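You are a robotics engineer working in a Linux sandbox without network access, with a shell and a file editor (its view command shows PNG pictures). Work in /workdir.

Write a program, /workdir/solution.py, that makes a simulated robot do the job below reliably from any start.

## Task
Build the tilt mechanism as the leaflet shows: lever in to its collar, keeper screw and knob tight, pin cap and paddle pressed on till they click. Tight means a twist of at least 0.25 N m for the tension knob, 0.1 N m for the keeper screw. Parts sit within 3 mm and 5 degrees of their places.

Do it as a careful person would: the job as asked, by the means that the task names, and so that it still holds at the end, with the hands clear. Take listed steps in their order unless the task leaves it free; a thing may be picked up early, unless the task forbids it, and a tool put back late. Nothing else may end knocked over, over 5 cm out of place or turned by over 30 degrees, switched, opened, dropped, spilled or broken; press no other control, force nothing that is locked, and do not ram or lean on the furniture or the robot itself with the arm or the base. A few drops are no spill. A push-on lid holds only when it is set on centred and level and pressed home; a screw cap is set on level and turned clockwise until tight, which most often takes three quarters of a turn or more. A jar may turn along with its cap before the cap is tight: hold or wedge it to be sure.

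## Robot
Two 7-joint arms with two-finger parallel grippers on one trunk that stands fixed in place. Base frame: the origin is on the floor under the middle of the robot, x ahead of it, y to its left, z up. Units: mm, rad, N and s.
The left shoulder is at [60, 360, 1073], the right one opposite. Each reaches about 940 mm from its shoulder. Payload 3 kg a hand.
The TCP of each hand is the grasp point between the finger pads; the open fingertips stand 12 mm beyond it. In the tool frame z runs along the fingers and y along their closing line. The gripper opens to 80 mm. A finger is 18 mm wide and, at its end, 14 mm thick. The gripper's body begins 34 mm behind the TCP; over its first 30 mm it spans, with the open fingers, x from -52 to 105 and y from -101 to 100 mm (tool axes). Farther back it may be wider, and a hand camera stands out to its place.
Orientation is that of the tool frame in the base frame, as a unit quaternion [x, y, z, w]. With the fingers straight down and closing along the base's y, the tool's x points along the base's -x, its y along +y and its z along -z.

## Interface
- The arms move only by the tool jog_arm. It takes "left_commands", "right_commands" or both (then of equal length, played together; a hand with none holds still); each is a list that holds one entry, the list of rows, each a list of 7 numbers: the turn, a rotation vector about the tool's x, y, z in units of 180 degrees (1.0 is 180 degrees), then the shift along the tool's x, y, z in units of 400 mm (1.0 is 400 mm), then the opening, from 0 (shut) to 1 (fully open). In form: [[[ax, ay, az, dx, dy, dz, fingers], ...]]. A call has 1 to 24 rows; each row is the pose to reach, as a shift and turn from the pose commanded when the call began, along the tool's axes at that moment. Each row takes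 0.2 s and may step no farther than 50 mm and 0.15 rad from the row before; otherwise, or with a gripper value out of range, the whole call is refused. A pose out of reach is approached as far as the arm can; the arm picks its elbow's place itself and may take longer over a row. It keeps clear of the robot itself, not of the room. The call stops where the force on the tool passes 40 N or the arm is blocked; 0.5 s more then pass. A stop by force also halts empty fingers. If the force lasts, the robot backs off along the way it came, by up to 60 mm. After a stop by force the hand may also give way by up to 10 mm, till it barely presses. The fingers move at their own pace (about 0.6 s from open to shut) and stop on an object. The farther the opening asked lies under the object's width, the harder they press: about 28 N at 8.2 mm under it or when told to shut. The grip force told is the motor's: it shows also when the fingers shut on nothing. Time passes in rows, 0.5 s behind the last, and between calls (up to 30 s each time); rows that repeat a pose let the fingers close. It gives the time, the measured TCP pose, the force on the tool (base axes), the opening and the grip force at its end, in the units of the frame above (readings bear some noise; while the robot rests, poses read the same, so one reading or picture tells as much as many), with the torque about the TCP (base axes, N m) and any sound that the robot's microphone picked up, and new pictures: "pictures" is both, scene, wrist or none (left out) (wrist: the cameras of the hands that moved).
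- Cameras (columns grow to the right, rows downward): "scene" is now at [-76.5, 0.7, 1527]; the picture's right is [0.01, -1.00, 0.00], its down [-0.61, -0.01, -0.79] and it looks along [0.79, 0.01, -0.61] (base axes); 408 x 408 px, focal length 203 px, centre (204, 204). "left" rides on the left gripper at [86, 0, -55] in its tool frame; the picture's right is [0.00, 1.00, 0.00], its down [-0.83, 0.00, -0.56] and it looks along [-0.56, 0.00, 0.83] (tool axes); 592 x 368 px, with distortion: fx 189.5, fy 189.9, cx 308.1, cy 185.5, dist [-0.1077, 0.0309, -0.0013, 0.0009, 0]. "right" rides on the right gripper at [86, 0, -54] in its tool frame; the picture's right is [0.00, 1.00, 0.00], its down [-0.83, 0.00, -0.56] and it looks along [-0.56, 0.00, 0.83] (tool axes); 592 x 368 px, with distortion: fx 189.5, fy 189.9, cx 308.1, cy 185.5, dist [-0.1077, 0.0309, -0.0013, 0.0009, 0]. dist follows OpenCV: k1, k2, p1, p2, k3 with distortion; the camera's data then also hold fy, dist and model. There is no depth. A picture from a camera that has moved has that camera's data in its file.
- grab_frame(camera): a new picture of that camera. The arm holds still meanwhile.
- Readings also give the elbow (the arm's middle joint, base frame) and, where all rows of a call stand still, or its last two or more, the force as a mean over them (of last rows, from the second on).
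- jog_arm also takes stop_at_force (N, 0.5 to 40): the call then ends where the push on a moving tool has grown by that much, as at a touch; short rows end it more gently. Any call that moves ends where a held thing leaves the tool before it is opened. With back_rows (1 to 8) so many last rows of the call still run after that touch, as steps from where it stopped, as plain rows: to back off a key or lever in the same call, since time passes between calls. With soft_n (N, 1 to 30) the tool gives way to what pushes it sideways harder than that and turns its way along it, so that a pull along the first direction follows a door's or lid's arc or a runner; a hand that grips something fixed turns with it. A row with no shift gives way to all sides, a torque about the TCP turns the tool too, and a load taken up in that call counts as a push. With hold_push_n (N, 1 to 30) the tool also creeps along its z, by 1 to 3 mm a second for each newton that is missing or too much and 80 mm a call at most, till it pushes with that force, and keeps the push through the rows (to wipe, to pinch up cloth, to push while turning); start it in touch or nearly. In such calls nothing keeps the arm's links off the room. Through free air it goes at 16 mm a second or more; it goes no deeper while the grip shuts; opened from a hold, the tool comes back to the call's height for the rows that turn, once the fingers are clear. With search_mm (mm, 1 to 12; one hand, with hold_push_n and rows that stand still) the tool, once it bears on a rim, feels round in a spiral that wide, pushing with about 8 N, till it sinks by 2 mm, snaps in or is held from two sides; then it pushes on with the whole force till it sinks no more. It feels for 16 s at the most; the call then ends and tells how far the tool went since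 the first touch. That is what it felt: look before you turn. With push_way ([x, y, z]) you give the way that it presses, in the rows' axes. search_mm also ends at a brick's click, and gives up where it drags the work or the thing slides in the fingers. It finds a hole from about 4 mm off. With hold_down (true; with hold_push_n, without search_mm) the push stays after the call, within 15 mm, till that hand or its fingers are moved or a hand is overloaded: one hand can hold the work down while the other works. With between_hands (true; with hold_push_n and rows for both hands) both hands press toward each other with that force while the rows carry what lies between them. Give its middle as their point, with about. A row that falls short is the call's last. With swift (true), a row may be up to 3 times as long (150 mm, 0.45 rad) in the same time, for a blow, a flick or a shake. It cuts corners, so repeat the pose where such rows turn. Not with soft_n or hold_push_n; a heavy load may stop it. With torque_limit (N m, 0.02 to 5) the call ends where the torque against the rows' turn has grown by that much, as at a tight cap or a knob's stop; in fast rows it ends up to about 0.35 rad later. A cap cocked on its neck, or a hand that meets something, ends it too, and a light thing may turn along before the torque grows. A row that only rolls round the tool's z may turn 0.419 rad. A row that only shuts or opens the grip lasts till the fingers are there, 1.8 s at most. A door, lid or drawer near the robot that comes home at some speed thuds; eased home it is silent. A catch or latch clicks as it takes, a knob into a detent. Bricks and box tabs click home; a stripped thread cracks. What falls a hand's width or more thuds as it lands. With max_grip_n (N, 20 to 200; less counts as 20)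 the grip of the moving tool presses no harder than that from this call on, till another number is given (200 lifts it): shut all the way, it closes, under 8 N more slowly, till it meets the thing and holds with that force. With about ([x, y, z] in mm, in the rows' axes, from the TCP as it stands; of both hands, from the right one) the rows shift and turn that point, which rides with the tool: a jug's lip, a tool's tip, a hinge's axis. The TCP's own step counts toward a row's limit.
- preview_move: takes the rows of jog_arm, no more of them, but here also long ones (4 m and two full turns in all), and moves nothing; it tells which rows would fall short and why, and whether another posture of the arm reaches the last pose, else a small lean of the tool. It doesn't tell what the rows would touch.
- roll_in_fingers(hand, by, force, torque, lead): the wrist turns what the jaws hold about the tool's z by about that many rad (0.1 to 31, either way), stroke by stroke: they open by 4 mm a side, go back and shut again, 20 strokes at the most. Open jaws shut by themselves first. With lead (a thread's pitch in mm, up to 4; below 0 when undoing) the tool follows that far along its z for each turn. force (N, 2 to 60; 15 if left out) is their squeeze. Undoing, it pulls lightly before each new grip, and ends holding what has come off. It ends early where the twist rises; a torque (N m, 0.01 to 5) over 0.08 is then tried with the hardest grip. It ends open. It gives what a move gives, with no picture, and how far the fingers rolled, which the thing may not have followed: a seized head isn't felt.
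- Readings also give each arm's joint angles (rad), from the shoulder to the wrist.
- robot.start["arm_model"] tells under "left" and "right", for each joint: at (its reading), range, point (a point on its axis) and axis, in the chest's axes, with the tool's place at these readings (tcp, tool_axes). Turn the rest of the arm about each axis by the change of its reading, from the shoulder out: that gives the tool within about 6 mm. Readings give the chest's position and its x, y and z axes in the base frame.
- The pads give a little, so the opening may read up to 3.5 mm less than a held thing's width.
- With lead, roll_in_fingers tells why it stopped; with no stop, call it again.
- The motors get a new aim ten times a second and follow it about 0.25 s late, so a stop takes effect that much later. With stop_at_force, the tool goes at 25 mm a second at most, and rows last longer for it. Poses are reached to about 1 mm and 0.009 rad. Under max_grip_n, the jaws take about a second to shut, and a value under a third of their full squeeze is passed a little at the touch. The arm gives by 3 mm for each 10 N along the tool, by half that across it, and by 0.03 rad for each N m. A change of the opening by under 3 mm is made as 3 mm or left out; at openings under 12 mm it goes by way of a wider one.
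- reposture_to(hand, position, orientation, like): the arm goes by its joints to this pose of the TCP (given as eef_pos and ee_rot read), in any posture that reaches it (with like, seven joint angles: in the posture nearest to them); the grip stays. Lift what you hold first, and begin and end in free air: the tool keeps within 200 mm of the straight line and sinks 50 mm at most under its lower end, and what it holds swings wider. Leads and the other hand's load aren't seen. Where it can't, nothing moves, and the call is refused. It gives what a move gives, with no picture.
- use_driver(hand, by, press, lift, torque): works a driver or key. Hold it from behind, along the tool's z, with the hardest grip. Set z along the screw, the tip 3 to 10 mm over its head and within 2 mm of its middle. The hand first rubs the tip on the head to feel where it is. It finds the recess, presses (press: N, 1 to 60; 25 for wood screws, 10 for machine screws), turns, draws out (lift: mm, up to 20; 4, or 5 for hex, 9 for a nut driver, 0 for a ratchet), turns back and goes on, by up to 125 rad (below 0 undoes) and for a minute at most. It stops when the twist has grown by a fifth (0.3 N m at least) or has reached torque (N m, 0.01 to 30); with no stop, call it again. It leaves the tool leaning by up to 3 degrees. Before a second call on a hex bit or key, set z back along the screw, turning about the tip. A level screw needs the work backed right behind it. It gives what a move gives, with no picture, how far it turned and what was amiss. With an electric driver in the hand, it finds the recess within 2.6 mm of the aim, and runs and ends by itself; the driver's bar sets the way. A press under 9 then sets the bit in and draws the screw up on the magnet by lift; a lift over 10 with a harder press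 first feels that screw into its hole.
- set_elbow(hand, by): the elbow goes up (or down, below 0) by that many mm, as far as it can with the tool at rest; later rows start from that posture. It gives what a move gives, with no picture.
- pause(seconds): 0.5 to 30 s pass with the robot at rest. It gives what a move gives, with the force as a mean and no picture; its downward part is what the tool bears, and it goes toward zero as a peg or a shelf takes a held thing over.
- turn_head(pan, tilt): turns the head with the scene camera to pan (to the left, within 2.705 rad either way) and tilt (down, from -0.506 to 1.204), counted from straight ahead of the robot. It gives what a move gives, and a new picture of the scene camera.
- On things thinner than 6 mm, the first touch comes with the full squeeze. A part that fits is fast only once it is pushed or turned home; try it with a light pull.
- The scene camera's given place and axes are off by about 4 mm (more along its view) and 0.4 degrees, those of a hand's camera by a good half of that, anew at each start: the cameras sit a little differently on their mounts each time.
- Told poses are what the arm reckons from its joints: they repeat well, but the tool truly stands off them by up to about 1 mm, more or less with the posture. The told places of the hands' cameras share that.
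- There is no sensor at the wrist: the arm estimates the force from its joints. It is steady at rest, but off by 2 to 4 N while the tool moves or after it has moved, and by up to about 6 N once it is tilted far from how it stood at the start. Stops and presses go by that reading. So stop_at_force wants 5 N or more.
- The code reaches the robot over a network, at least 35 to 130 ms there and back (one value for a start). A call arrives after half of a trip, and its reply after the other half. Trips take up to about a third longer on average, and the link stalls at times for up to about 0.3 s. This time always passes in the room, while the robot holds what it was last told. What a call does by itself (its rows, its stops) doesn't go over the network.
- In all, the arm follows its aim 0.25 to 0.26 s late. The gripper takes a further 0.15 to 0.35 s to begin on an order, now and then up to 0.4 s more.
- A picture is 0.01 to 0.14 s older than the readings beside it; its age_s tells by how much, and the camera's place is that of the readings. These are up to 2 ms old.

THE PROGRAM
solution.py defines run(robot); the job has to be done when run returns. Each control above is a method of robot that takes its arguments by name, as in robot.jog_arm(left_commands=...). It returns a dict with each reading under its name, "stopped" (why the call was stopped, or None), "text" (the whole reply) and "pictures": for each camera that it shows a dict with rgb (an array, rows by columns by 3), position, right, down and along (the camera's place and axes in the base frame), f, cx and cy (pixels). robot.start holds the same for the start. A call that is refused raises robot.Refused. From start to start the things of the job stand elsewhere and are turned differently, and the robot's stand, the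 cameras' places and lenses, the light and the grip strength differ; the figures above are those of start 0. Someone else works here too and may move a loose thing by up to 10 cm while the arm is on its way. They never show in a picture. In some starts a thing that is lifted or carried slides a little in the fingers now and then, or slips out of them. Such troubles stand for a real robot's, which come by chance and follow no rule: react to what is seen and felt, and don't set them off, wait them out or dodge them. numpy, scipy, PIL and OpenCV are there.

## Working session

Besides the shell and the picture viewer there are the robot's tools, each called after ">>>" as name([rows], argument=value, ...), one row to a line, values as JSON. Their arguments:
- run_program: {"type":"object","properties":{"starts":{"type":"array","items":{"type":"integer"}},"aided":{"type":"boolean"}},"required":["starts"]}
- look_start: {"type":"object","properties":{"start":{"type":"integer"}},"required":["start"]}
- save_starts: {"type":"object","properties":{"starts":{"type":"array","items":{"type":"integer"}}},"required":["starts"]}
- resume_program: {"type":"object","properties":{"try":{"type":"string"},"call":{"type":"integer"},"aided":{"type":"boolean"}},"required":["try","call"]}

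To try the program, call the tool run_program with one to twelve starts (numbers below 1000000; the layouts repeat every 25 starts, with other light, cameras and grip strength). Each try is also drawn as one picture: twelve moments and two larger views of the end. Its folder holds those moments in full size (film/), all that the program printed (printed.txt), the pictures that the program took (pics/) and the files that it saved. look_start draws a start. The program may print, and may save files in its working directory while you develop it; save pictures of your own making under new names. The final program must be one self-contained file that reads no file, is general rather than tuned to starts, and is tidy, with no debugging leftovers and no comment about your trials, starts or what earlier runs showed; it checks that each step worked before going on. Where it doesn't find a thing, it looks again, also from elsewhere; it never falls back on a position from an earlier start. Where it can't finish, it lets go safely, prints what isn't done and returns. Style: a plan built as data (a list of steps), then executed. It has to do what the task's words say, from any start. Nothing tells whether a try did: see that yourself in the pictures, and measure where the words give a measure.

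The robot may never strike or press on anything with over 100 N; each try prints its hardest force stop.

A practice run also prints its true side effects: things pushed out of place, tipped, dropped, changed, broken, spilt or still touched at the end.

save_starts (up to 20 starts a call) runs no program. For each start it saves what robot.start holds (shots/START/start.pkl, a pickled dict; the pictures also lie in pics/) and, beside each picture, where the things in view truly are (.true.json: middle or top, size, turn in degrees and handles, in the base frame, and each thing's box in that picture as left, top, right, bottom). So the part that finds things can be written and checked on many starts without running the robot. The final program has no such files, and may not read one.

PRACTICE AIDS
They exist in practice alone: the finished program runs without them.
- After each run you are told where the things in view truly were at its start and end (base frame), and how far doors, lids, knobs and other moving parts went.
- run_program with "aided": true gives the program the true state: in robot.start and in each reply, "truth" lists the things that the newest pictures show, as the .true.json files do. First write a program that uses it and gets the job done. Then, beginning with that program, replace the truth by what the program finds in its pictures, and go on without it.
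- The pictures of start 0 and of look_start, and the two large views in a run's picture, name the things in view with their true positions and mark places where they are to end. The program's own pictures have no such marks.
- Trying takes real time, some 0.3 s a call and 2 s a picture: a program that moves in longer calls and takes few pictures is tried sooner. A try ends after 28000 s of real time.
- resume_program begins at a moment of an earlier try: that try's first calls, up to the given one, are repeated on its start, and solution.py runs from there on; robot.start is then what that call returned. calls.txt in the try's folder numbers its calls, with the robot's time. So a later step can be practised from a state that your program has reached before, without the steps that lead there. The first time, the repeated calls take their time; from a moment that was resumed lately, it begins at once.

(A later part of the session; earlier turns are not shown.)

```bash
cd /workdir && ls -la . src dev && wc -l src/*.py
```

```text
.:
total 80
drwxr-xr-x 10 agent agent  4096 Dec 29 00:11 .
drwxr-xr-x 22 root  root   4096 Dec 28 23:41 ..
drwxr-xr-x  2 agent agent  4096 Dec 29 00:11 __pycache__
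drwxr-xr-x  2 agent agent  4096 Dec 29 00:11 dev
drwxr-xr-x  2 agent agent  4096 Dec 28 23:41 pics
drwxr-xr-x  8 agent agent  4096 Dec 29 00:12 runs
drwxr-xr-x 22 agent agent  4096 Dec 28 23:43 shots
-rw-r--r--  1 agent agent 30424 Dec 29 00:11 solution.py
drwxr-xr-x  2 agent agent  4096 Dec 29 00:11 src
drwxr-xr-x  3 agent agent  4096 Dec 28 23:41 start0
drwxr-xr-x  2 agent agent  4096 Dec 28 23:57 tmp

dev:
total 80
drwxr-xr-x  2 agent agent 4096 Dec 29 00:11 .
drwxr-xr-x 10 agent agent 4096 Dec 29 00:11 ..
-rwxr-xr-x  1 agent agent  170 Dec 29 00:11 build.sh
-rw-r--r--  1 agent agent 1652 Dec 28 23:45 camlib.py
-rw-r--r--  1 agent agent 1623 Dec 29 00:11 exp1.py
-rw-r--r--  1 agent agent 2012 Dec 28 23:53 explib.py
-rw-r--r--  1 agent agent 6809 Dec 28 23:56 fitlib.py
-rw-r--r--  1 agent agent 2233 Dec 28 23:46 kin.py
-rw-r--r--  1 agent agent 2421 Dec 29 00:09 m_fing.py
-rw-r--r--  1 agent agent 4255 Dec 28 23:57 m_parts.py
-rw-r--r--  1 agent agent 2273 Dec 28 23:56 m_plate.py
-rw-r--r--  1 agent agent  743 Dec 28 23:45 mont.py
-rw-r--r--  1 agent agent 2904 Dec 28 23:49 sr.py
-rw-r--r--  1 agent agent  509 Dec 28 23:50 sr2.py
-rw-r--r--  1 agent agent  617 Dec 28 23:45 t1.py
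-rw-r--r--  1 agent agent 1025 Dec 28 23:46 t2.py
-rw-r--r--  1 agent agent  350 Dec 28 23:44 table.py
-rw-r--r--  1 agent agent 1894 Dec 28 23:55 view.py

src:
total 44
drwxr-xr-x  2 agent agent 4096 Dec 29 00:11 .
drwxr-xr-x 10 agent agent 4096 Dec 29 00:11 ..
-rw-r--r--  1 agent agent 7632 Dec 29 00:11 a_geometry.py
-rw-r--r--  1 agent agent 4862 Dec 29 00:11 b_models.py
-rw-r--r--  1 agent agent 9083 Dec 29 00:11 c_camera.py
-rw-r--r--  1 agent agent 7224 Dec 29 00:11 d_hand.py
  204 src/a_geometry.py
   95 src/b_models.py
  170 src/c_camera.py
  138 src/d_hand.py
  607 total
```

```bash
cd /workdir && cat src/a_geometry.py src/b_models.py
```

```text
"""Builds the chair tilt mechanism of the leaflet with two arms and their hand cameras.

Every part has a small solid model. The models are found in the pictures by their edges, they tell the
planner where a hand has room, and they give each part's seat on the plate. The job itself is the list
PLAN at the end of this file. Lengths are in mm, angles in degrees unless named otherwise; poses are 4 x 4.
"""
import copy
from dataclasses import dataclass, field

import cv2
import numpy as np
from scipy.spatial.transform import Rotation


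class Trouble(Exception):
    """Something did not go as planned; the step may be tried again."""


# ---------------------------------------------------------------- poses

X, Y, Z = np.eye(3)


def norm(v):
    return np.linalg.norm(v, axis=-1)


def unit(v):
    v = np.asarray(v, float)
    return v / np.maximum(norm(v), 1e-9)[..., None]


def shift(*v):
    pose = np.eye(4)
    pose[:3, 3] = np.ravel(v)
    return pose


def turn(axis, degrees):
    pose = np.eye(4)
    pose[:3, :3] = cv2.Rodrigues(unit(axis) * np.radians(degrees))[0]
    return pose


def twist(v):
    """The pose that shifts by v[:3] and turns by the rotation vector v[3:]."""
    return shift(v[:3]) @ turn(v[3:], norm(v[3:]))


def inv(pose):
    out = np.eye(4)
    out[:3, :3] = pose[:3, :3].T
    out[:3, 3] = -pose[:3, 3] @ pose[:3, :3]
    return out


def apply(pose, points):
    return np.asarray(points, float) @ pose[:3, :3].T + pose[:3, 3]


def rotvec(pose):
    return Rotation.from_matrix(pose[..., :3, :3]).as_rotvec(degrees=True)


def heading(pose):
    return np.degrees(np.arctan2(pose[1, 0], pose[0, 0]))


def angle(a, b):
    return np.degrees(np.arccos(np.clip((unit(a) * unit(b)).sum(-1), -1, 1)))


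def swing(a, b):
    """The least turn that takes direction a to direction b."""
    axis = np.cross(a, b)
    return turn(axis if norm(axis) > 1e-9 else frame(a)[:3, 0], angle(a, b))


def frame(z, origin=(0, 0, 0)):
    """A pose whose z axis is the given direction and whose y axis is level."""
    z = unit(z)
    y = unit(np.cross(Z, z)) if abs(z[2]) < 0.9999 else Y
    pose = shift(origin)
    pose[:3, :3] = np.column_stack([np.cross(y, z), y, z])
    return pose


def about(pose, point, rotation):
    return shift(point) @ rotation @ shift(-np.asarray(point)) @ pose


def blend(a, b, share):
    v = rotvec(inv(a) @ b)
    pose = a @ turn(v, norm(v) * share)
    pose[:3, 3] = a[:3, 3] + share * (b[:3, 3] - a[:3, 3])
    return pose


DOWN = turn(Y, 180)


# ---------------------------------------------------------------- solid models

class Shape:
    """A union of convex solids, with the edges that a camera can see and a cloud of surface points."""

    def __init__(self, step=3.0):
        self.step = step
        self.solids, self.rods = [], []
        self.points = self.tangents = self.cloud = self.corners = np.zeros((0, 3))

    def _edge(self, points, tangents):
        self.points = np.vstack([self.points, points])
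        self.tangents = np.vstack([self.tangents, np.broadcast_to(tangents, np.shape(points))])
        return self

    def line(self, a, b):
        a, b = np.array(a, float), np.array(b, float)
        n = int(norm(b - a) / self.step + 0.4)
        return self._edge(a + (b - a) * ((np.arange(n) + 0.5) / max(n, 1))[:, None], unit(b - a))

    def loop(self, corners):
        for i in range(len(corners)):
            self.line(corners[i - 1], corners[i])
        return self

    def ring(self, centre, axis, radius):
        u, v = frame(axis)[:3, :2].T
        n = max(12, int(2 * np.pi * radius / self.step) // 4 * 4)
        t = np.arange(n)[:, None] * 2 * np.pi / n
        return self._edge(centre + radius * (u * np.cos(t) + v * np.sin(t)), v * np.cos(t) - u * np.sin(t))

    def _solid(self, low, high, normals):
        """Adds the convex solid between two matching outlines."""
        corners = np.vstack([low, high])
        self.solids.append((normals, (corners @ normals.T).max(0)))
        self.corners = np.vstack([self.corners, corners])
        spans = lambda a, b, gap: np.linspace(a, b, int(np.max(norm(b - a)) / gap) + 2)
        rims = [np.vstack([spans(c[i - 1], c[i], 4)[1:] for i in range(len(c))]) for c in (low, high)]
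        if len(rims[0]) != len(rims[1]):
            rims = [low, high]
        caps = [spans(r[::2], r.mean(0) + 0 * r[::2], 8).reshape(-1, 3) for r in rims]
        walls = [spans(low, high, 4).reshape(-1, 3), spans(rims[0][::2], rims[1][::2], 8).reshape(-1, 3)]
        cloud = np.vstack([self.cloud, *rims, *walls, *caps])
        self.cloud = cloud[np.sort(np.unique(np.round(cloud / 3), axis=0, return_index=True)[1])]

    def prism(self, outline, low, high, axes=(0, 1, 2), edges=True):
        basis = np.eye(3)[list(axes)]
        a, b = (np.c_[np.array(outline, float), np.full(len(outline), h)] @ basis for h in (low, high))
        sides = unit(np.cross(np.roll(a, -1, 0) - a, basis[2]))
        sides *= np.sign(((a - a.mean(0)) * sides).sum(1))[:, None]
        self._solid(a, b, np.vstack([sides, basis[2], -basis[2]]))
        if edges:
            self.loop(a).loop(b)
            for p, q in zip(a, b):
                self.line(p, q)
        return self

    def box(self, x, y, z, edges=True):
        return self.prism([(x[0], y[0]), (x[1], y[0]), (x[1], y[1]), (x[0], y[1])], *z, edges=edges)

    def rod(self, low, high, radius, top=None, at=(0, 0), rims=(True, True), edges=True):
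        """A cylinder or cone along z."""
        top = radius if top is None else top
        a, b = np.array([*at, low], float), np.array([*at, high], float)
        t = np.arange(16)[:, None] * np.pi / 8
        out = X * np.cos(t) + Y * np.sin(t)
        sides = unit(np.c_[out[:, :2], np.full(16, (radius - top) / (high - low))])
        self._solid(a + out * radius, b + out * top, np.vstack([sides, Z, -Z]))
        if edges:
            self.rods.append((a, b, radius, top))
            for wanted, centre, r in zip(rims, (a, b), (radius, top)):
                if wanted:
                    self.ring(centre, Z, r)
        return self

    def edges(self, eye):
        """The edge points and their tangents that are seen from eye."""
        points, tangents = [self.points], [self.tangents]
        for a, b, r0, r1 in self.rods:
            n = int((b[2] - a[2]) / self.step + 0.4)
            toward = (eye - a) * (1, 1, 0)
            c = min(r0 / max(norm(toward), 1e-6), 1)
            share = ((np.arange(n) + 0.5) / max(n, 1))[:, None]
            for side in (1, -1):
                out = unit(toward) * c + side * np.cross(Z, unit(toward)) * np.sqrt(1 - c * c)
                points.append(a + (b - a) * share + out * (r0 + (r1 - r0) * share))
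                tangents.append(np.tile(unit(b - a + out * (r1 - r0)), (n, 1)))
        points, tangents = np.vstack(points), np.vstack(tangents)
        seen = ~self.hides(points, eye, -0.2)
        return points[seen], tangents[seen]

    def hides(self, points, eye, grow):
        hidden = np.zeros(len(points), bool)
        for normals, offsets in self.solids:
            rate = (eye - points) @ normals.T
            t = (offsets + grow - points @ normals.T) / np.where(np.abs(rate) < 1e-9, 1e-9, rate)
            enter = np.where(rate <= -1e-9, t, 0).max(1)
            hidden |= np.maximum(enter, 0) < np.minimum(np.where(rate > -1e-9, t, 1).min(1), 1)
        return hidden

    def distance(self, points):
        """A lower bound of each point's distance from the shape, negative inside."""
        return np.min([(normals @ points.T - offsets[:, None]).max(0) for normals, offsets in self.solids], 0)


def plate_shape():
    """x runs toward the stud, y to the side of the pin's head, z up from the foot."""
    s = Shape(4).box((-125, 125), (-88, 88), (0, 18)).box((-112.5, 112.5), (-58.4, 45.1), (18, 20.4), edges=False)
    half = [(83.7, 45.1), (83.7, 80.3), (112.5, 80.3), (112.5, -80.3), (83.7, -80.3), (83.7, -58.4)]
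    s.loop([(x, y, 20.5) for x, y in half + [(-x, y) for x, y in half[::-1]]])
    for side in (1, -1):
        s.prism([(-98.2, 20.5), (39.7, 20.5), (39.7, 32), (21.7, 65), (-62.5, 65), (-98.2, 28)],
                *sorted((30.2 * side, 33 * side)), axes=(0, 2, 1))
        for y in (30.2 * side, 33 * side):
            s.ring((PIVOT[0], y, PIVOT[1]), Y, 4.6).ring((LEVER_HOLE[0], y, LEVER_HOLE[1]), Y, 4.3)
        s.ring((98.4, 67.2 * side, 23), Z, 6.6).ring((-98.4, 67.2 * side, 23), Z, 6.6)
    s.rod(20.5, 31.3, 3.1, at=(PEG, 0)).rod(20.5, 82, 3.5, at=(STUD, 0))
    return s.box((-87.3, -63.6), (-57, -33.3), (20.5, 58.5)).ring((*SCREW_HOLE, 58.5), Z, 2.4)


def housing_shape():
    s = Shape(3).box((-75, 8.4), (-28.8, 28.8), (0, 50.7)).box((8.4, 74.8), (-24.4, 24.4), (0, 3.6))
    s.rod(50.7, 77.2, 19.5, at=(SOCKET, 0)).ring((SOCKET, 0, 77.2), Z, 15.2).ring((51.2, 0, 5.5), Z, 10.3)
    for y in (-28.8, 28.8):
        s.ring((-9.4, y, 22.3), Y, 4.3).ring((-61.5, y, 31), Y, 4.3)
    return s


def keeper_shape():
    s = Shape(2).box((-26.2, -0.9), (-7.6, 7.6), (18, 40.3)).box((-0.9, 25.9), (-7.6, 7.6), (18, 20.5))
    s.box((-26.2, -18.5), (-7.6, 7.6), (0, 18)).box((-9.2, -0.9), (-7.6, 7.6), (0, 18))
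    return s.ring((15.9, 0, 20.5), Z, 3)


def paddle_shape():
    outline = [(-9, 24), (9, 24), (21.3, 41), (21.3, 70.5), (15, 77), (-15, 77), (-21.3, 70.5), (-21.3, 41)]
    return Shape(3).prism(outline, -7.7, 7.7, axes=(1, 2, 0)).rod(0, 24, 7.5)


def gripper_shape(opening):
    s = Shape().prism([(-19, -34), (19, -34), (31, -72), (31, -122), (-31, -122), (-31, -72)], -103, 103, (0, 2, 1), False)
    for side in (1, -1):
        y = lambda d: side * (opening / 2 + d)
        s.box((-9.2, 9.2), sorted((y(0), y(14))), (-5, 12), False)
        s.prism([(y(8), -5), (y(14), -5), (y(26), -24), (y(26), -34), (y(10), -34)], -10.5, 10.5, (1, 2, 0), False)
    s.box((-53, -25), (-25, 25), (-84, -36), False).box((20, 75), (-80, -20), (-150, -105), False)
    s.prism([(75, -58), (93, -45), (114, -66), (100, -83), (30, -102), (30, -85)], -20, 20, (0, 2, 1), False)
    return s.rod(-290, -100, 47, edges=False)


def pad_marks(opening):
    """The edges between the dark pads and the fingers, as the hand's own camera sees them."""
    s = Shape(1.5)
    for side in (1, -1):
        inner, outer = side * (opening / 2 + 2), side * (opening / 2 + 9)
        s.line((9.6, inner, 9.3), (9.6, outer, 9.3)).line((9.6, outer, 8.3), (9.6, outer, -3.5))
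        s.line((8.6, outer, -4.55), (-8.6, outer, -4.55)).line((-9.6, outer - side, -4.55), (-9.6, inner + side, -4.55))
    return s


# Places on the plate and in the housing.
PEG, STUD, SOCKET = -20.3, 66.3, -35.5
PIVOT, LEVER_HOLE, SCREW_HOLE = (5.7, 43.4), (-46.4, 52.4), (-76, -45)

# Round parts have their z along their axis and their origin at the end that goes in first.
SHAPES = {
    "plate": plate_shape(),
    "stop": Shape(2).rod(0, 14, 11).ring((0, 0, 14), Z, 4.3),
    "housing": housing_shape(),
    "pin": Shape(2).rod(0, 4, 2.3, 3.9, rims=(True, False)).rod(4, 78, 3.9, rims=(False, False)).rod(78, 91.5, 7.9),
    "cap": Shape(1.5).rod(0, 15.2, 8.4, rims=(True, False)).rod(15.2, 16.7, 8.4, 7),
    "spring": Shape(2.5).rod(0, 39.2, 17).ring((0, 0, 39.2), Z, 13.1),
    "sleeve": Shape(3).rod(0, 37, 23).ring((0, 0, 37), Z, 18.5),
    "washer": Shape(2).rod(0, 4.8, 17.1).ring((0, 0, 4.8), Z, 5.3),
    "knob": Shape(3).rod(0, 6, 18).rod(6, 41, 26.3),
    "lever": Shape(3).rod(0, 5, 2.4, 3.8, rims=(True, False)).rod(5, 220, 3.8, rims=(False, True)).rod(74, 77.3, 8.7),
    "keeper": keeper_shape(),
    "screw": Shape(1).rod(0, 12, 2.5).rod(12, 15.5, 5.2),
    "paddle": paddle_shape(),
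    "gas lift": Shape(4).rod(0, 25, 12, 13.9, rims=(True, False)).rod(25, 85, 13.9, rims=(False, False)).rod(85, 200, 24.4),
    "screwdriver": Shape(4).rod(0, 102, 3).rod(102, 155, 10.5, 16, rims=(True, False)).rod(155, 202, 16, rims=(False, True)),
}

SEATS = {
    "stop": shift(PEG, 0, 21),
    "housing": shift(15.1, 0, 21),
    "pin": frame(Y, (PIVOT[0], -45, PIVOT[1])),
    "cap": frame(-Y, (PIVOT[0], -33.3, PIVOT[1])),
    "spring": shift(STUD, 0, 24.5),
    "sleeve": shift(STUD, 0, 24.5),
    "washer": shift(STUD, 0, 64.5),
    "knob": shift(STUD, 0, 69.5),
    "lever": frame(-Y, (LEVER_HOLE[0], 41, LEVER_HOLE[1])),
    "keeper": shift(SCREW_HOLE[0] + 15.9, SCREW_HOLE[1], 40.5) @ turn(Z, 180),
    "screw": shift(*SCREW_HOLE, 49),
    "paddle": frame(-Y, (LEVER_HOLE[0], -160, LEVER_HOLE[1])),
    "gas lift": shift(15.1 + SOCKET, 0, 72),
}
```

```bash
cd /workdir && cat src/c_camera.py src/d_hand.py
```

```text
# ---------------------------------------------------------------- pictures and edge fitting

class Shot:
    """One picture of a hand's camera, with where it was taken from."""

    def __init__(self, picture, hand):
        self.rgb = np.asarray(picture["rgb"], np.float32)
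        self.smooth = cv2.GaussianBlur(self.rgb, (0, 0), 0.6)
        self.focal = np.array([picture["f"], picture["fy"]])
        self.centre = np.array([picture["cx"], picture["cy"]])
        self.dist = np.array(picture["dist"], float)
        self.told = shift(picture["position"])
        axes = np.column_stack([picture["right"], picture["down"], picture["along"]])
        self.told[:3, :3] = Rotation.from_matrix(axes).as_matrix()
        self.hand, self.tool, self.opening = hand, hand.pose, hand.opening
        self.blockers = [(hand.shape(), hand.pose)]

    @property
    def camera(self):
        return self.told @ twist(self.hand.mount)

    def carried(self, move):
        """The same picture as if everything in it had been moved."""
        other = copy.copy(self)
        other.told, other.tool = move @ self.told, move @ self.tool
        other.blockers = [(shape, move @ pose) for shape, pose in self.blockers]
        return other

    def _distort(self, x, y):
        k1, k2, p1, p2, k3 = self.dist
        r2 = np.minimum(x * x + y * y, 5)
        k = 1 + r2 * (k1 + r2 * (k2 + r2 * k3))
        return np.stack([x * k + 2 * p1 * x * y + p2 * (r2 + 2 * x * x), y * k + p1 * (r2 + 2 * y * y) + 2 * p2 * x * y], -1)

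    def project(self, points):
        c = apply(inv(self.camera), points)
        depth = np.maximum(c[..., 2], 1e-3)
        return self._distort(c[..., 0] / depth, c[..., 1] / depth) * self.focal + self.centre

    def rays(self, pixels):
        goal = (np.asarray(pixels, float) - self.centre) / self.focal
        xy = goal.copy()
        for _ in range(12):
            xy += goal - self._distort(xy[..., 0], xy[..., 1])
        return unit(np.concatenate([xy, np.ones_like(xy[..., :1])], -1) @ self.camera[:3, :3].T)

    def sees(self, points, blockers=()):
        """Which points lie inside the picture and behind none of the blockers."""
        u, v = self.project(points).T
        seen = (u > 4) & (v > 4) & (u < self.rgb.shape[1] - 5) & (v < self.rgb.shape[0] - 5)
        eye = self.camera[:3, 3]
        for shape, pose in [*self.blockers, *blockers]:
            if seen.any():
                back = inv(pose)
                solids = shape if shape is not self.blockers[0][0] else shape.front
                seen[seen] = ~solids.hides(apply(back, points[seen]), apply(back, eye), 1.2)
        return seen

    def sample(self, image, pixels, method=cv2.INTER_LINEAR):
        grid = np.asarray(pixels, np.float32).reshape(-1, 2)
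        rows = -(-len(grid) // 4096)
        padded = np.resize(grid, (rows, min(len(grid), 4096), 2))
        values = cv2.remap(image, padded[..., 0], padded[..., 1], method, borderMode=cv2.BORDER_REPLICATE)
        return values.reshape(-1, *image.shape[2:])[:len(grid)].reshape(*np.shape(pixels)[:-1], *image.shape[2:])

    def outline(self, shape, pose, blockers=(), everything=False):
        """The model's visible edge points, their pixels and the edges' normals in the picture."""
        points, tangents = shape.edges(apply(inv(pose), self.camera[:3, 3]))
        points, tangents = apply(pose, points), tangents @ pose[:3, :3].T
        if not everything:
            seen = self.sees(points, blockers)
            points, tangents = points[seen], tangents[seen]
        pixels = self.project(points)
        along = unit(self.project(points + 0.1 * tangents) - pixels)
        return points, pixels, along[:, ::-1] * (-1, 1)

    def match(self, shape, pose, reach, blockers=(), everything=False):
        """Looks across each model edge for the picture's edge.

        Returns the points, the pixels that each moves across its edge per mm, the edge's offset and its weight.
        """
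        points, pixels, normals = self.outline(shape, pose, blockers, everything)
        if not len(points):
            return points, points, np.zeros(0), np.zeros(0)
        steps = np.arange(-reach - 1, reach + 1.01, 0.5)
        across = pixels[:, None] + normals[:, None] * steps[:, None]
        along = (normals[:, ::-1] * (1, -1))[:, None]
        profile = sum(self.sample(self.smooth, across + k * along, cv2.INTER_CUBIC) for k in (-1, 0, 1)) / 3
        slope, steps = norm(profile[:, 2:] - profile[:, :-2]), steps[1:-1]
        middle = slope[:, 1:-1]
        peaks = (middle > slope[:, :-2]) & (middle >= slope[:, 2:])
        merit = peaks * np.sqrt(middle) * np.exp(-0.85 * (steps[1:-1] / reach) ** 2)
        i, j = np.arange(len(points)), merit.argmax(1) + 1
        a, b, c = slope[i, j - 1], slope[i, j], slope[i, j + 1]
        offsets = steps[j] + np.clip(0.25 * (a - c) / np.minimum(a - 2 * b + c, -1e-6), -0.5, 0.5)
        gains = np.stack([((self.project(points + 0.1 * axis) - pixels) * normals).sum(1) * 10 for axis in np.eye(3)], 1)
        return points, gains, offsets, np.clip((b - 5) / 20, 0, 1) * peaks.any(1)


def leverage(points, gains, axes):
    """Pixels per mm of shift and per degree of turn about the axes of a pose."""
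    turning = np.cross(points - axes[:3, 3], gains) * np.pi / 180
    return np.hstack([gains @ axes[:3, :3], turning @ axes[:3, :3]])


def robust_step(jacobian, offsets, weights, slack, so_far, reach):
    """A least-squares step that disregards outliers and is drawn back by the slack; also its covariance."""
    prior, step = 1 / np.maximum(np.asarray(slack, float), 1e-4) ** 2, np.zeros(len(slack))
    for width in (0.6, 0.4, 0.3, 0.25, 0.25):
        w = weights / (1 + ((offsets - jacobian @ step) / (max(reach, 1.6) * width)) ** 2) ** 2
        spread = np.linalg.inv(jacobian.T @ (jacobian * w[:, None]) + np.diag(prior))
        step = spread @ (jacobian.T @ (w * offsets) - prior * so_far)
    return step, spread


@dataclass
class Fit:
    pose: np.ndarray
    support: float  # the share of the visible edge that the pictures confirm
    count: int
    spread: np.ndarray


def fit(shape, pose, shots, slack, reaches=(4, 3, 2, 1.5), blockers=(), axes=None):
    """Moves a model onto its edges in the shots. slack: how far it may shift along and turn about the axes."""
    axes = shift(apply(pose, shape.corners.mean(0))) if axes is None else axes
    delta, now = np.zeros(6), pose
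    for reach in reaches:
        points, gains, offsets, weights = map(np.concatenate, zip(*(s.match(shape, now, reach, blockers) for s in shots)))
        jacobian = leverage(points, gains, axes @ shift(delta[:3]))
        step, spread = robust_step(jacobian, offsets, weights, slack, delta, reach)
        delta = delta + step
        now = axes @ twist(delta) @ inv(axes) @ pose
    support = (weights * np.exp(-((offsets - jacobian @ step) / 0.7) ** 2)).sum() / max(len(weights), 1)
    return Fit(now, support, len(weights), np.sqrt(np.diag(spread)))


def find_pads(hand, shots):
    """A first value of how the camera sits on its mount, from where the dark pads show."""
    grid = np.arange(-5, 5.1, 0.5)
    trials = np.array([(x, y, z) for z in np.arange(-4.5, 4.6, 1.5) for x in grid for y in grid])
    merit = np.zeros(len(trials))
    hand.mount = np.zeros(6)
    for shot in shots:
        points, pixels, normals = shot.outline(pad_marks(shot.opening), shot.tool, everything=True)
        middles = np.outer(np.sign(apply(inv(shot.tool), points)[:, 1]), (0, shot.opening / 2 + 4, 0)) + Z
        normals = normals * np.sign(((pixels - shot.project(apply(shot.tool, middles))) * normals).sum(1))[:, None]
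        moved = shot.project(points - (trials @ shot.camera[:3, :3].T)[:, None])
        tone = cv2.GaussianBlur(np.log(shot.rgb.mean(2) + 15), (0, 0), 1)
        merit += np.tanh(2 * (shot.sample(tone, moved + normals) - shot.sample(tone, moved - normals))).mean(1)
    hand.mount[:3] = trials[merit.argmax()]


def calibrate(hand, shots, plate=None):
    """Refines the camera's mount from the pads and, if given, from the plate, whose refined pose is returned."""
    slack, delta = np.array([2, 2, 2, 0.25, 0.25, 0.25, 5, 5, 5, 0.05, 0.05, 2]), np.zeros(6)
    for reach in (2.5, 2, 1.5, 1.5):
        blocks = []
        for shot in shots:
            points, gains, offsets, weights = shot.match(pad_marks(shot.opening), shot.tool, reach, everything=True)
            blocks.append((np.c_[-leverage(points, gains, shot.camera), 0 * gains, 0 * gains], offsets, weights * 8 / len(shots)))
            if plate is not None:
                now = plate @ twist(delta)
                points, gains, offsets, weights = shot.match(SHAPES["plate"], now, reach)
                blocks.append((np.c_[-leverage(points, gains, shot.camera), leverage(points, gains, now)], offsets, weights * 0.3))
        step, _ = robust_step(*map(np.concatenate, zip(*blocks)), slack, np.r_[hand.mount, delta], reach)
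        hand.mount, delta = hand.mount + step[:6], delta + step[6:]
    return None if plate is None else plate @ twist(delta)


# ---------------------------------------------------------------- arms

class Arm:
    """The kinematics of one arm, for many postures at once."""

    def __init__(self, model, chest):
        self.at, self.limits = np.array(model["at"]), np.array(model["range"])
        self.limits[3, 0] = max(self.limits[3, 0], 0.5)
        self.axes, self.points = unit(model["axis"]) @ chest[:3, :3].T, apply(chest, model["point"])
        self.tool = shift(model["tcp"])
        self.tool[:3, :3] = Rotation.from_matrix(np.array(model["tool_axes"]).T).as_matrix()
        self.tool = chest @ self.tool
        self.shoulder = self.points[0]
        self.cross = np.array([np.cross(np.eye(3), axis) for axis in self.axes])

    def forward(self, joints):
        """The tool's poses, and the joints' axes and points."""
        n = len(joints)
        rotation, origin = np.tile(np.eye(3), (n, 1, 1)), np.zeros((n, 3))
        axes, points = np.zeros((n, 7, 3)), np.zeros((n, 7, 3))
        for j, k in enumerate(self.cross):
            t = (joints[:, j] - self.at[j])[:, None, None]
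            axes[:, j], points[:, j] = rotation @ self.axes[j], rotation @ self.points[j] + origin
            rotation = rotation @ (np.eye(3) + np.sin(t) * k + (1 - np.cos(t)) * (k @ k))
            origin = points[:, j] - rotation @ self.points[j]
        poses = np.tile(np.eye(4), (n, 1, 1))
        poses[:, :3, :3], poses[:, :3, 3] = rotation, origin
        return poses @ self.tool, axes, points

    def solve(self, goals, seeds, rounds=30):
        """Joint angles for the goals, found from the seeds, and whether each goal is reached."""
        joints = np.array(np.broadcast_to(seeds, (len(goals), 7)), float)
        low, high = self.limits[:, 0] + 0.04, self.limits[:, 1] - 0.04
        for _ in range(rounds):
            poses, axes, points = self.forward(joints)
            error = np.c_[(goals[:, :3, 3] - poses[:, :3, 3]) / 300,
                          np.radians(rotvec(goals[:, :3, :3] @ poses[:, :3, :3].transpose(0, 2, 1)))]
            if norm(error).max() < 1e-3:
                break
            jacobian = np.concatenate([np.cross(axes, poses[:, None, :3, 3] - points) / 300, axes], 2).transpose(0, 2, 1)
            ease = np.tile([1, 1, 0.35, 1, 1, 1, 1], (len(goals), 1))
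            for _ in range(2):
                eased = (jacobian * ease[:, None]).transpose(0, 2, 1)
                step = (eased @ np.linalg.solve(jacobian @ eased + 1e-3 * np.eye(6), error[..., None]))[..., 0]
                ease = ease * ~(((joints <= low) & (step < 0)) | ((joints >= high) & (step > 0)))
            step *= np.minimum(1, 0.4 / np.maximum(np.abs(step).max(1), 1e-9))[:, None]
            joints = np.clip(joints + step, low, high)
        return joints, norm(error) < 4e-3

    def strain(self, goals):
        """For each goal how awkward its easiest posture is (infinite if there is none), and that posture."""
        goals = np.array(goals)
        seeds = [(0.2, 0.4, 0.1, 1.6, 0, 1.1, roll) for roll in (0.4, -2.2)]
        joints, reached = self.solve(np.concatenate([goals] * len(seeds)), np.repeat(seeds, len(goals), 0))
        room = np.minimum(joints - self.limits[:, 0], self.limits[:, 1] - joints)
        cost = (np.maximum(1 - room / 0.45, 0) ** 2).sum(1) * 4 + np.maximum(np.abs(joints[:, 2]) - 0.3, 0) * 2
        cost = np.where(reached, cost + 0.1 * np.abs(joints[:, 6]) + 0.2 * np.abs(joints[:, 4]), np.inf).reshape(len(seeds), -1)
        return cost.min(0), joints.reshape(len(seeds), -1, 7)[cost.argmin(0), np.arange(len(goals))]


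class Hand:
    """One arm's gripper and camera, and the plain motions."""

    shapes = {}

    def __init__(self, robot, name):
        self.robot, self.name, self.side = robot, name, 1 if name == "left" else -1
        chest = shift(robot.start["chest position"])
        chest[:3, :3] = np.array(robot.start["chest axes"]).T
        self.arm = Arm(robot.start["arm_model"][name], chest)
        self.mount = np.zeros(6)
        self.other = self.held = self.hold = None  # held: a part's name; hold: its pose in the tool's frame
        self.read(robot.start)
        self.asked = min(self.opening, 80)
        self.lens = inv(self.pose) @ Shot(robot.start["pictures"][name], self).told

    def read(self, reply):
        self.pose = shift(reply[self.name + "_eef_pos"])
        self.pose[:3, :3] = Rotation.from_quat(reply[self.name + "_ee_rot"]).as_matrix()
        self.opening, self.joints = reply[self.name + "_opening"], np.array(reply[self.name + "_joint angles"])
        self.force, self.moment = np.array(reply[self.name + "_force"]), np.array(reply[self.name + "_moment"])

    def call(self, control, **arguments):
        reply = getattr(self.robot, control)(**arguments)
        self.read(reply)
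        self.other.read(reply)
        return reply

    def shape(self, opening=None):
        key = int(round(self.opening if opening is None else opening))
        if key not in self.shapes:
            self.shapes[key] = gripper_shape(key)
            self.shapes[key].front = copy.copy(self.shapes[key])
            self.shapes[key].front.solids = self.shapes[key].solids[:5]
        return self.shapes[key]

    def look(self):
        return Shot(self.robot.grab_frame(camera=self.name)["pictures"][self.name], self)

    def rows(self, poses, openings=None, **options):
        """Runs through the poses, one a row, till they are done or a call is stopped."""
        openings = [self.asked] * len(poses) if openings is None else openings
        origin = self.pose
        for first in range(0, len(poses), 24):
            steps = [inv(origin) @ pose for pose in poses[first:first + 24]]
            rows = [[*(rotvec(step) / 180), *(step[:3, 3] / 400), np.clip(opening / 80, 0, 1)]
                    for step, opening in zip(steps, openings[first:])]
            reply = self.call("jog_arm", **{self.name + "_commands": [np.array(rows).tolist()]}, **options)
            origin, self.asked = poses[first + len(rows) - 1], openings[first + len(rows) - 1]
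            if reply["stopped"] or norm(self.pose[:3, 3] - origin[:3, 3]) > 8:
                break
        return reply

    def route(self, goals, step=40, degrees=7.5):
        """Rows along straight lines through the goals."""
        poses, last = [], self.pose
        for goal in goals:
            n = max(norm(goal[:3, 3] - last[:3, 3]) / step, norm(rotvec(inv(last) @ goal)) / degrees, 1)
            poses += [blend(last, goal, share) for share in np.linspace(0, 1, int(np.ceil(n)) + 1)[1:]]
            last = goal
        return poses

    def line(self, *goals, step=40, rest=0, **options):
        return self.rows(self.route(goals, step) + [goals[-1]] * rest, **options)

    def miss(self, goal):
        """How far the tool is from the goal; a degree counts as 2 mm."""
        return max(norm(goal[:3, 3] - self.pose[:3, 3]), 2 * norm(rotvec(inv(self.pose) @ goal)))

    def settle(self, goal, within=0.3):
        for _ in range(4):
            if self.miss(goal) < within or self.line(goal, step=15, rest=1)["stopped"]:
                break

    def fingers(self, opening, **options):
        return self.rows([self.pose] * 3, [opening] * 3, **options)
```

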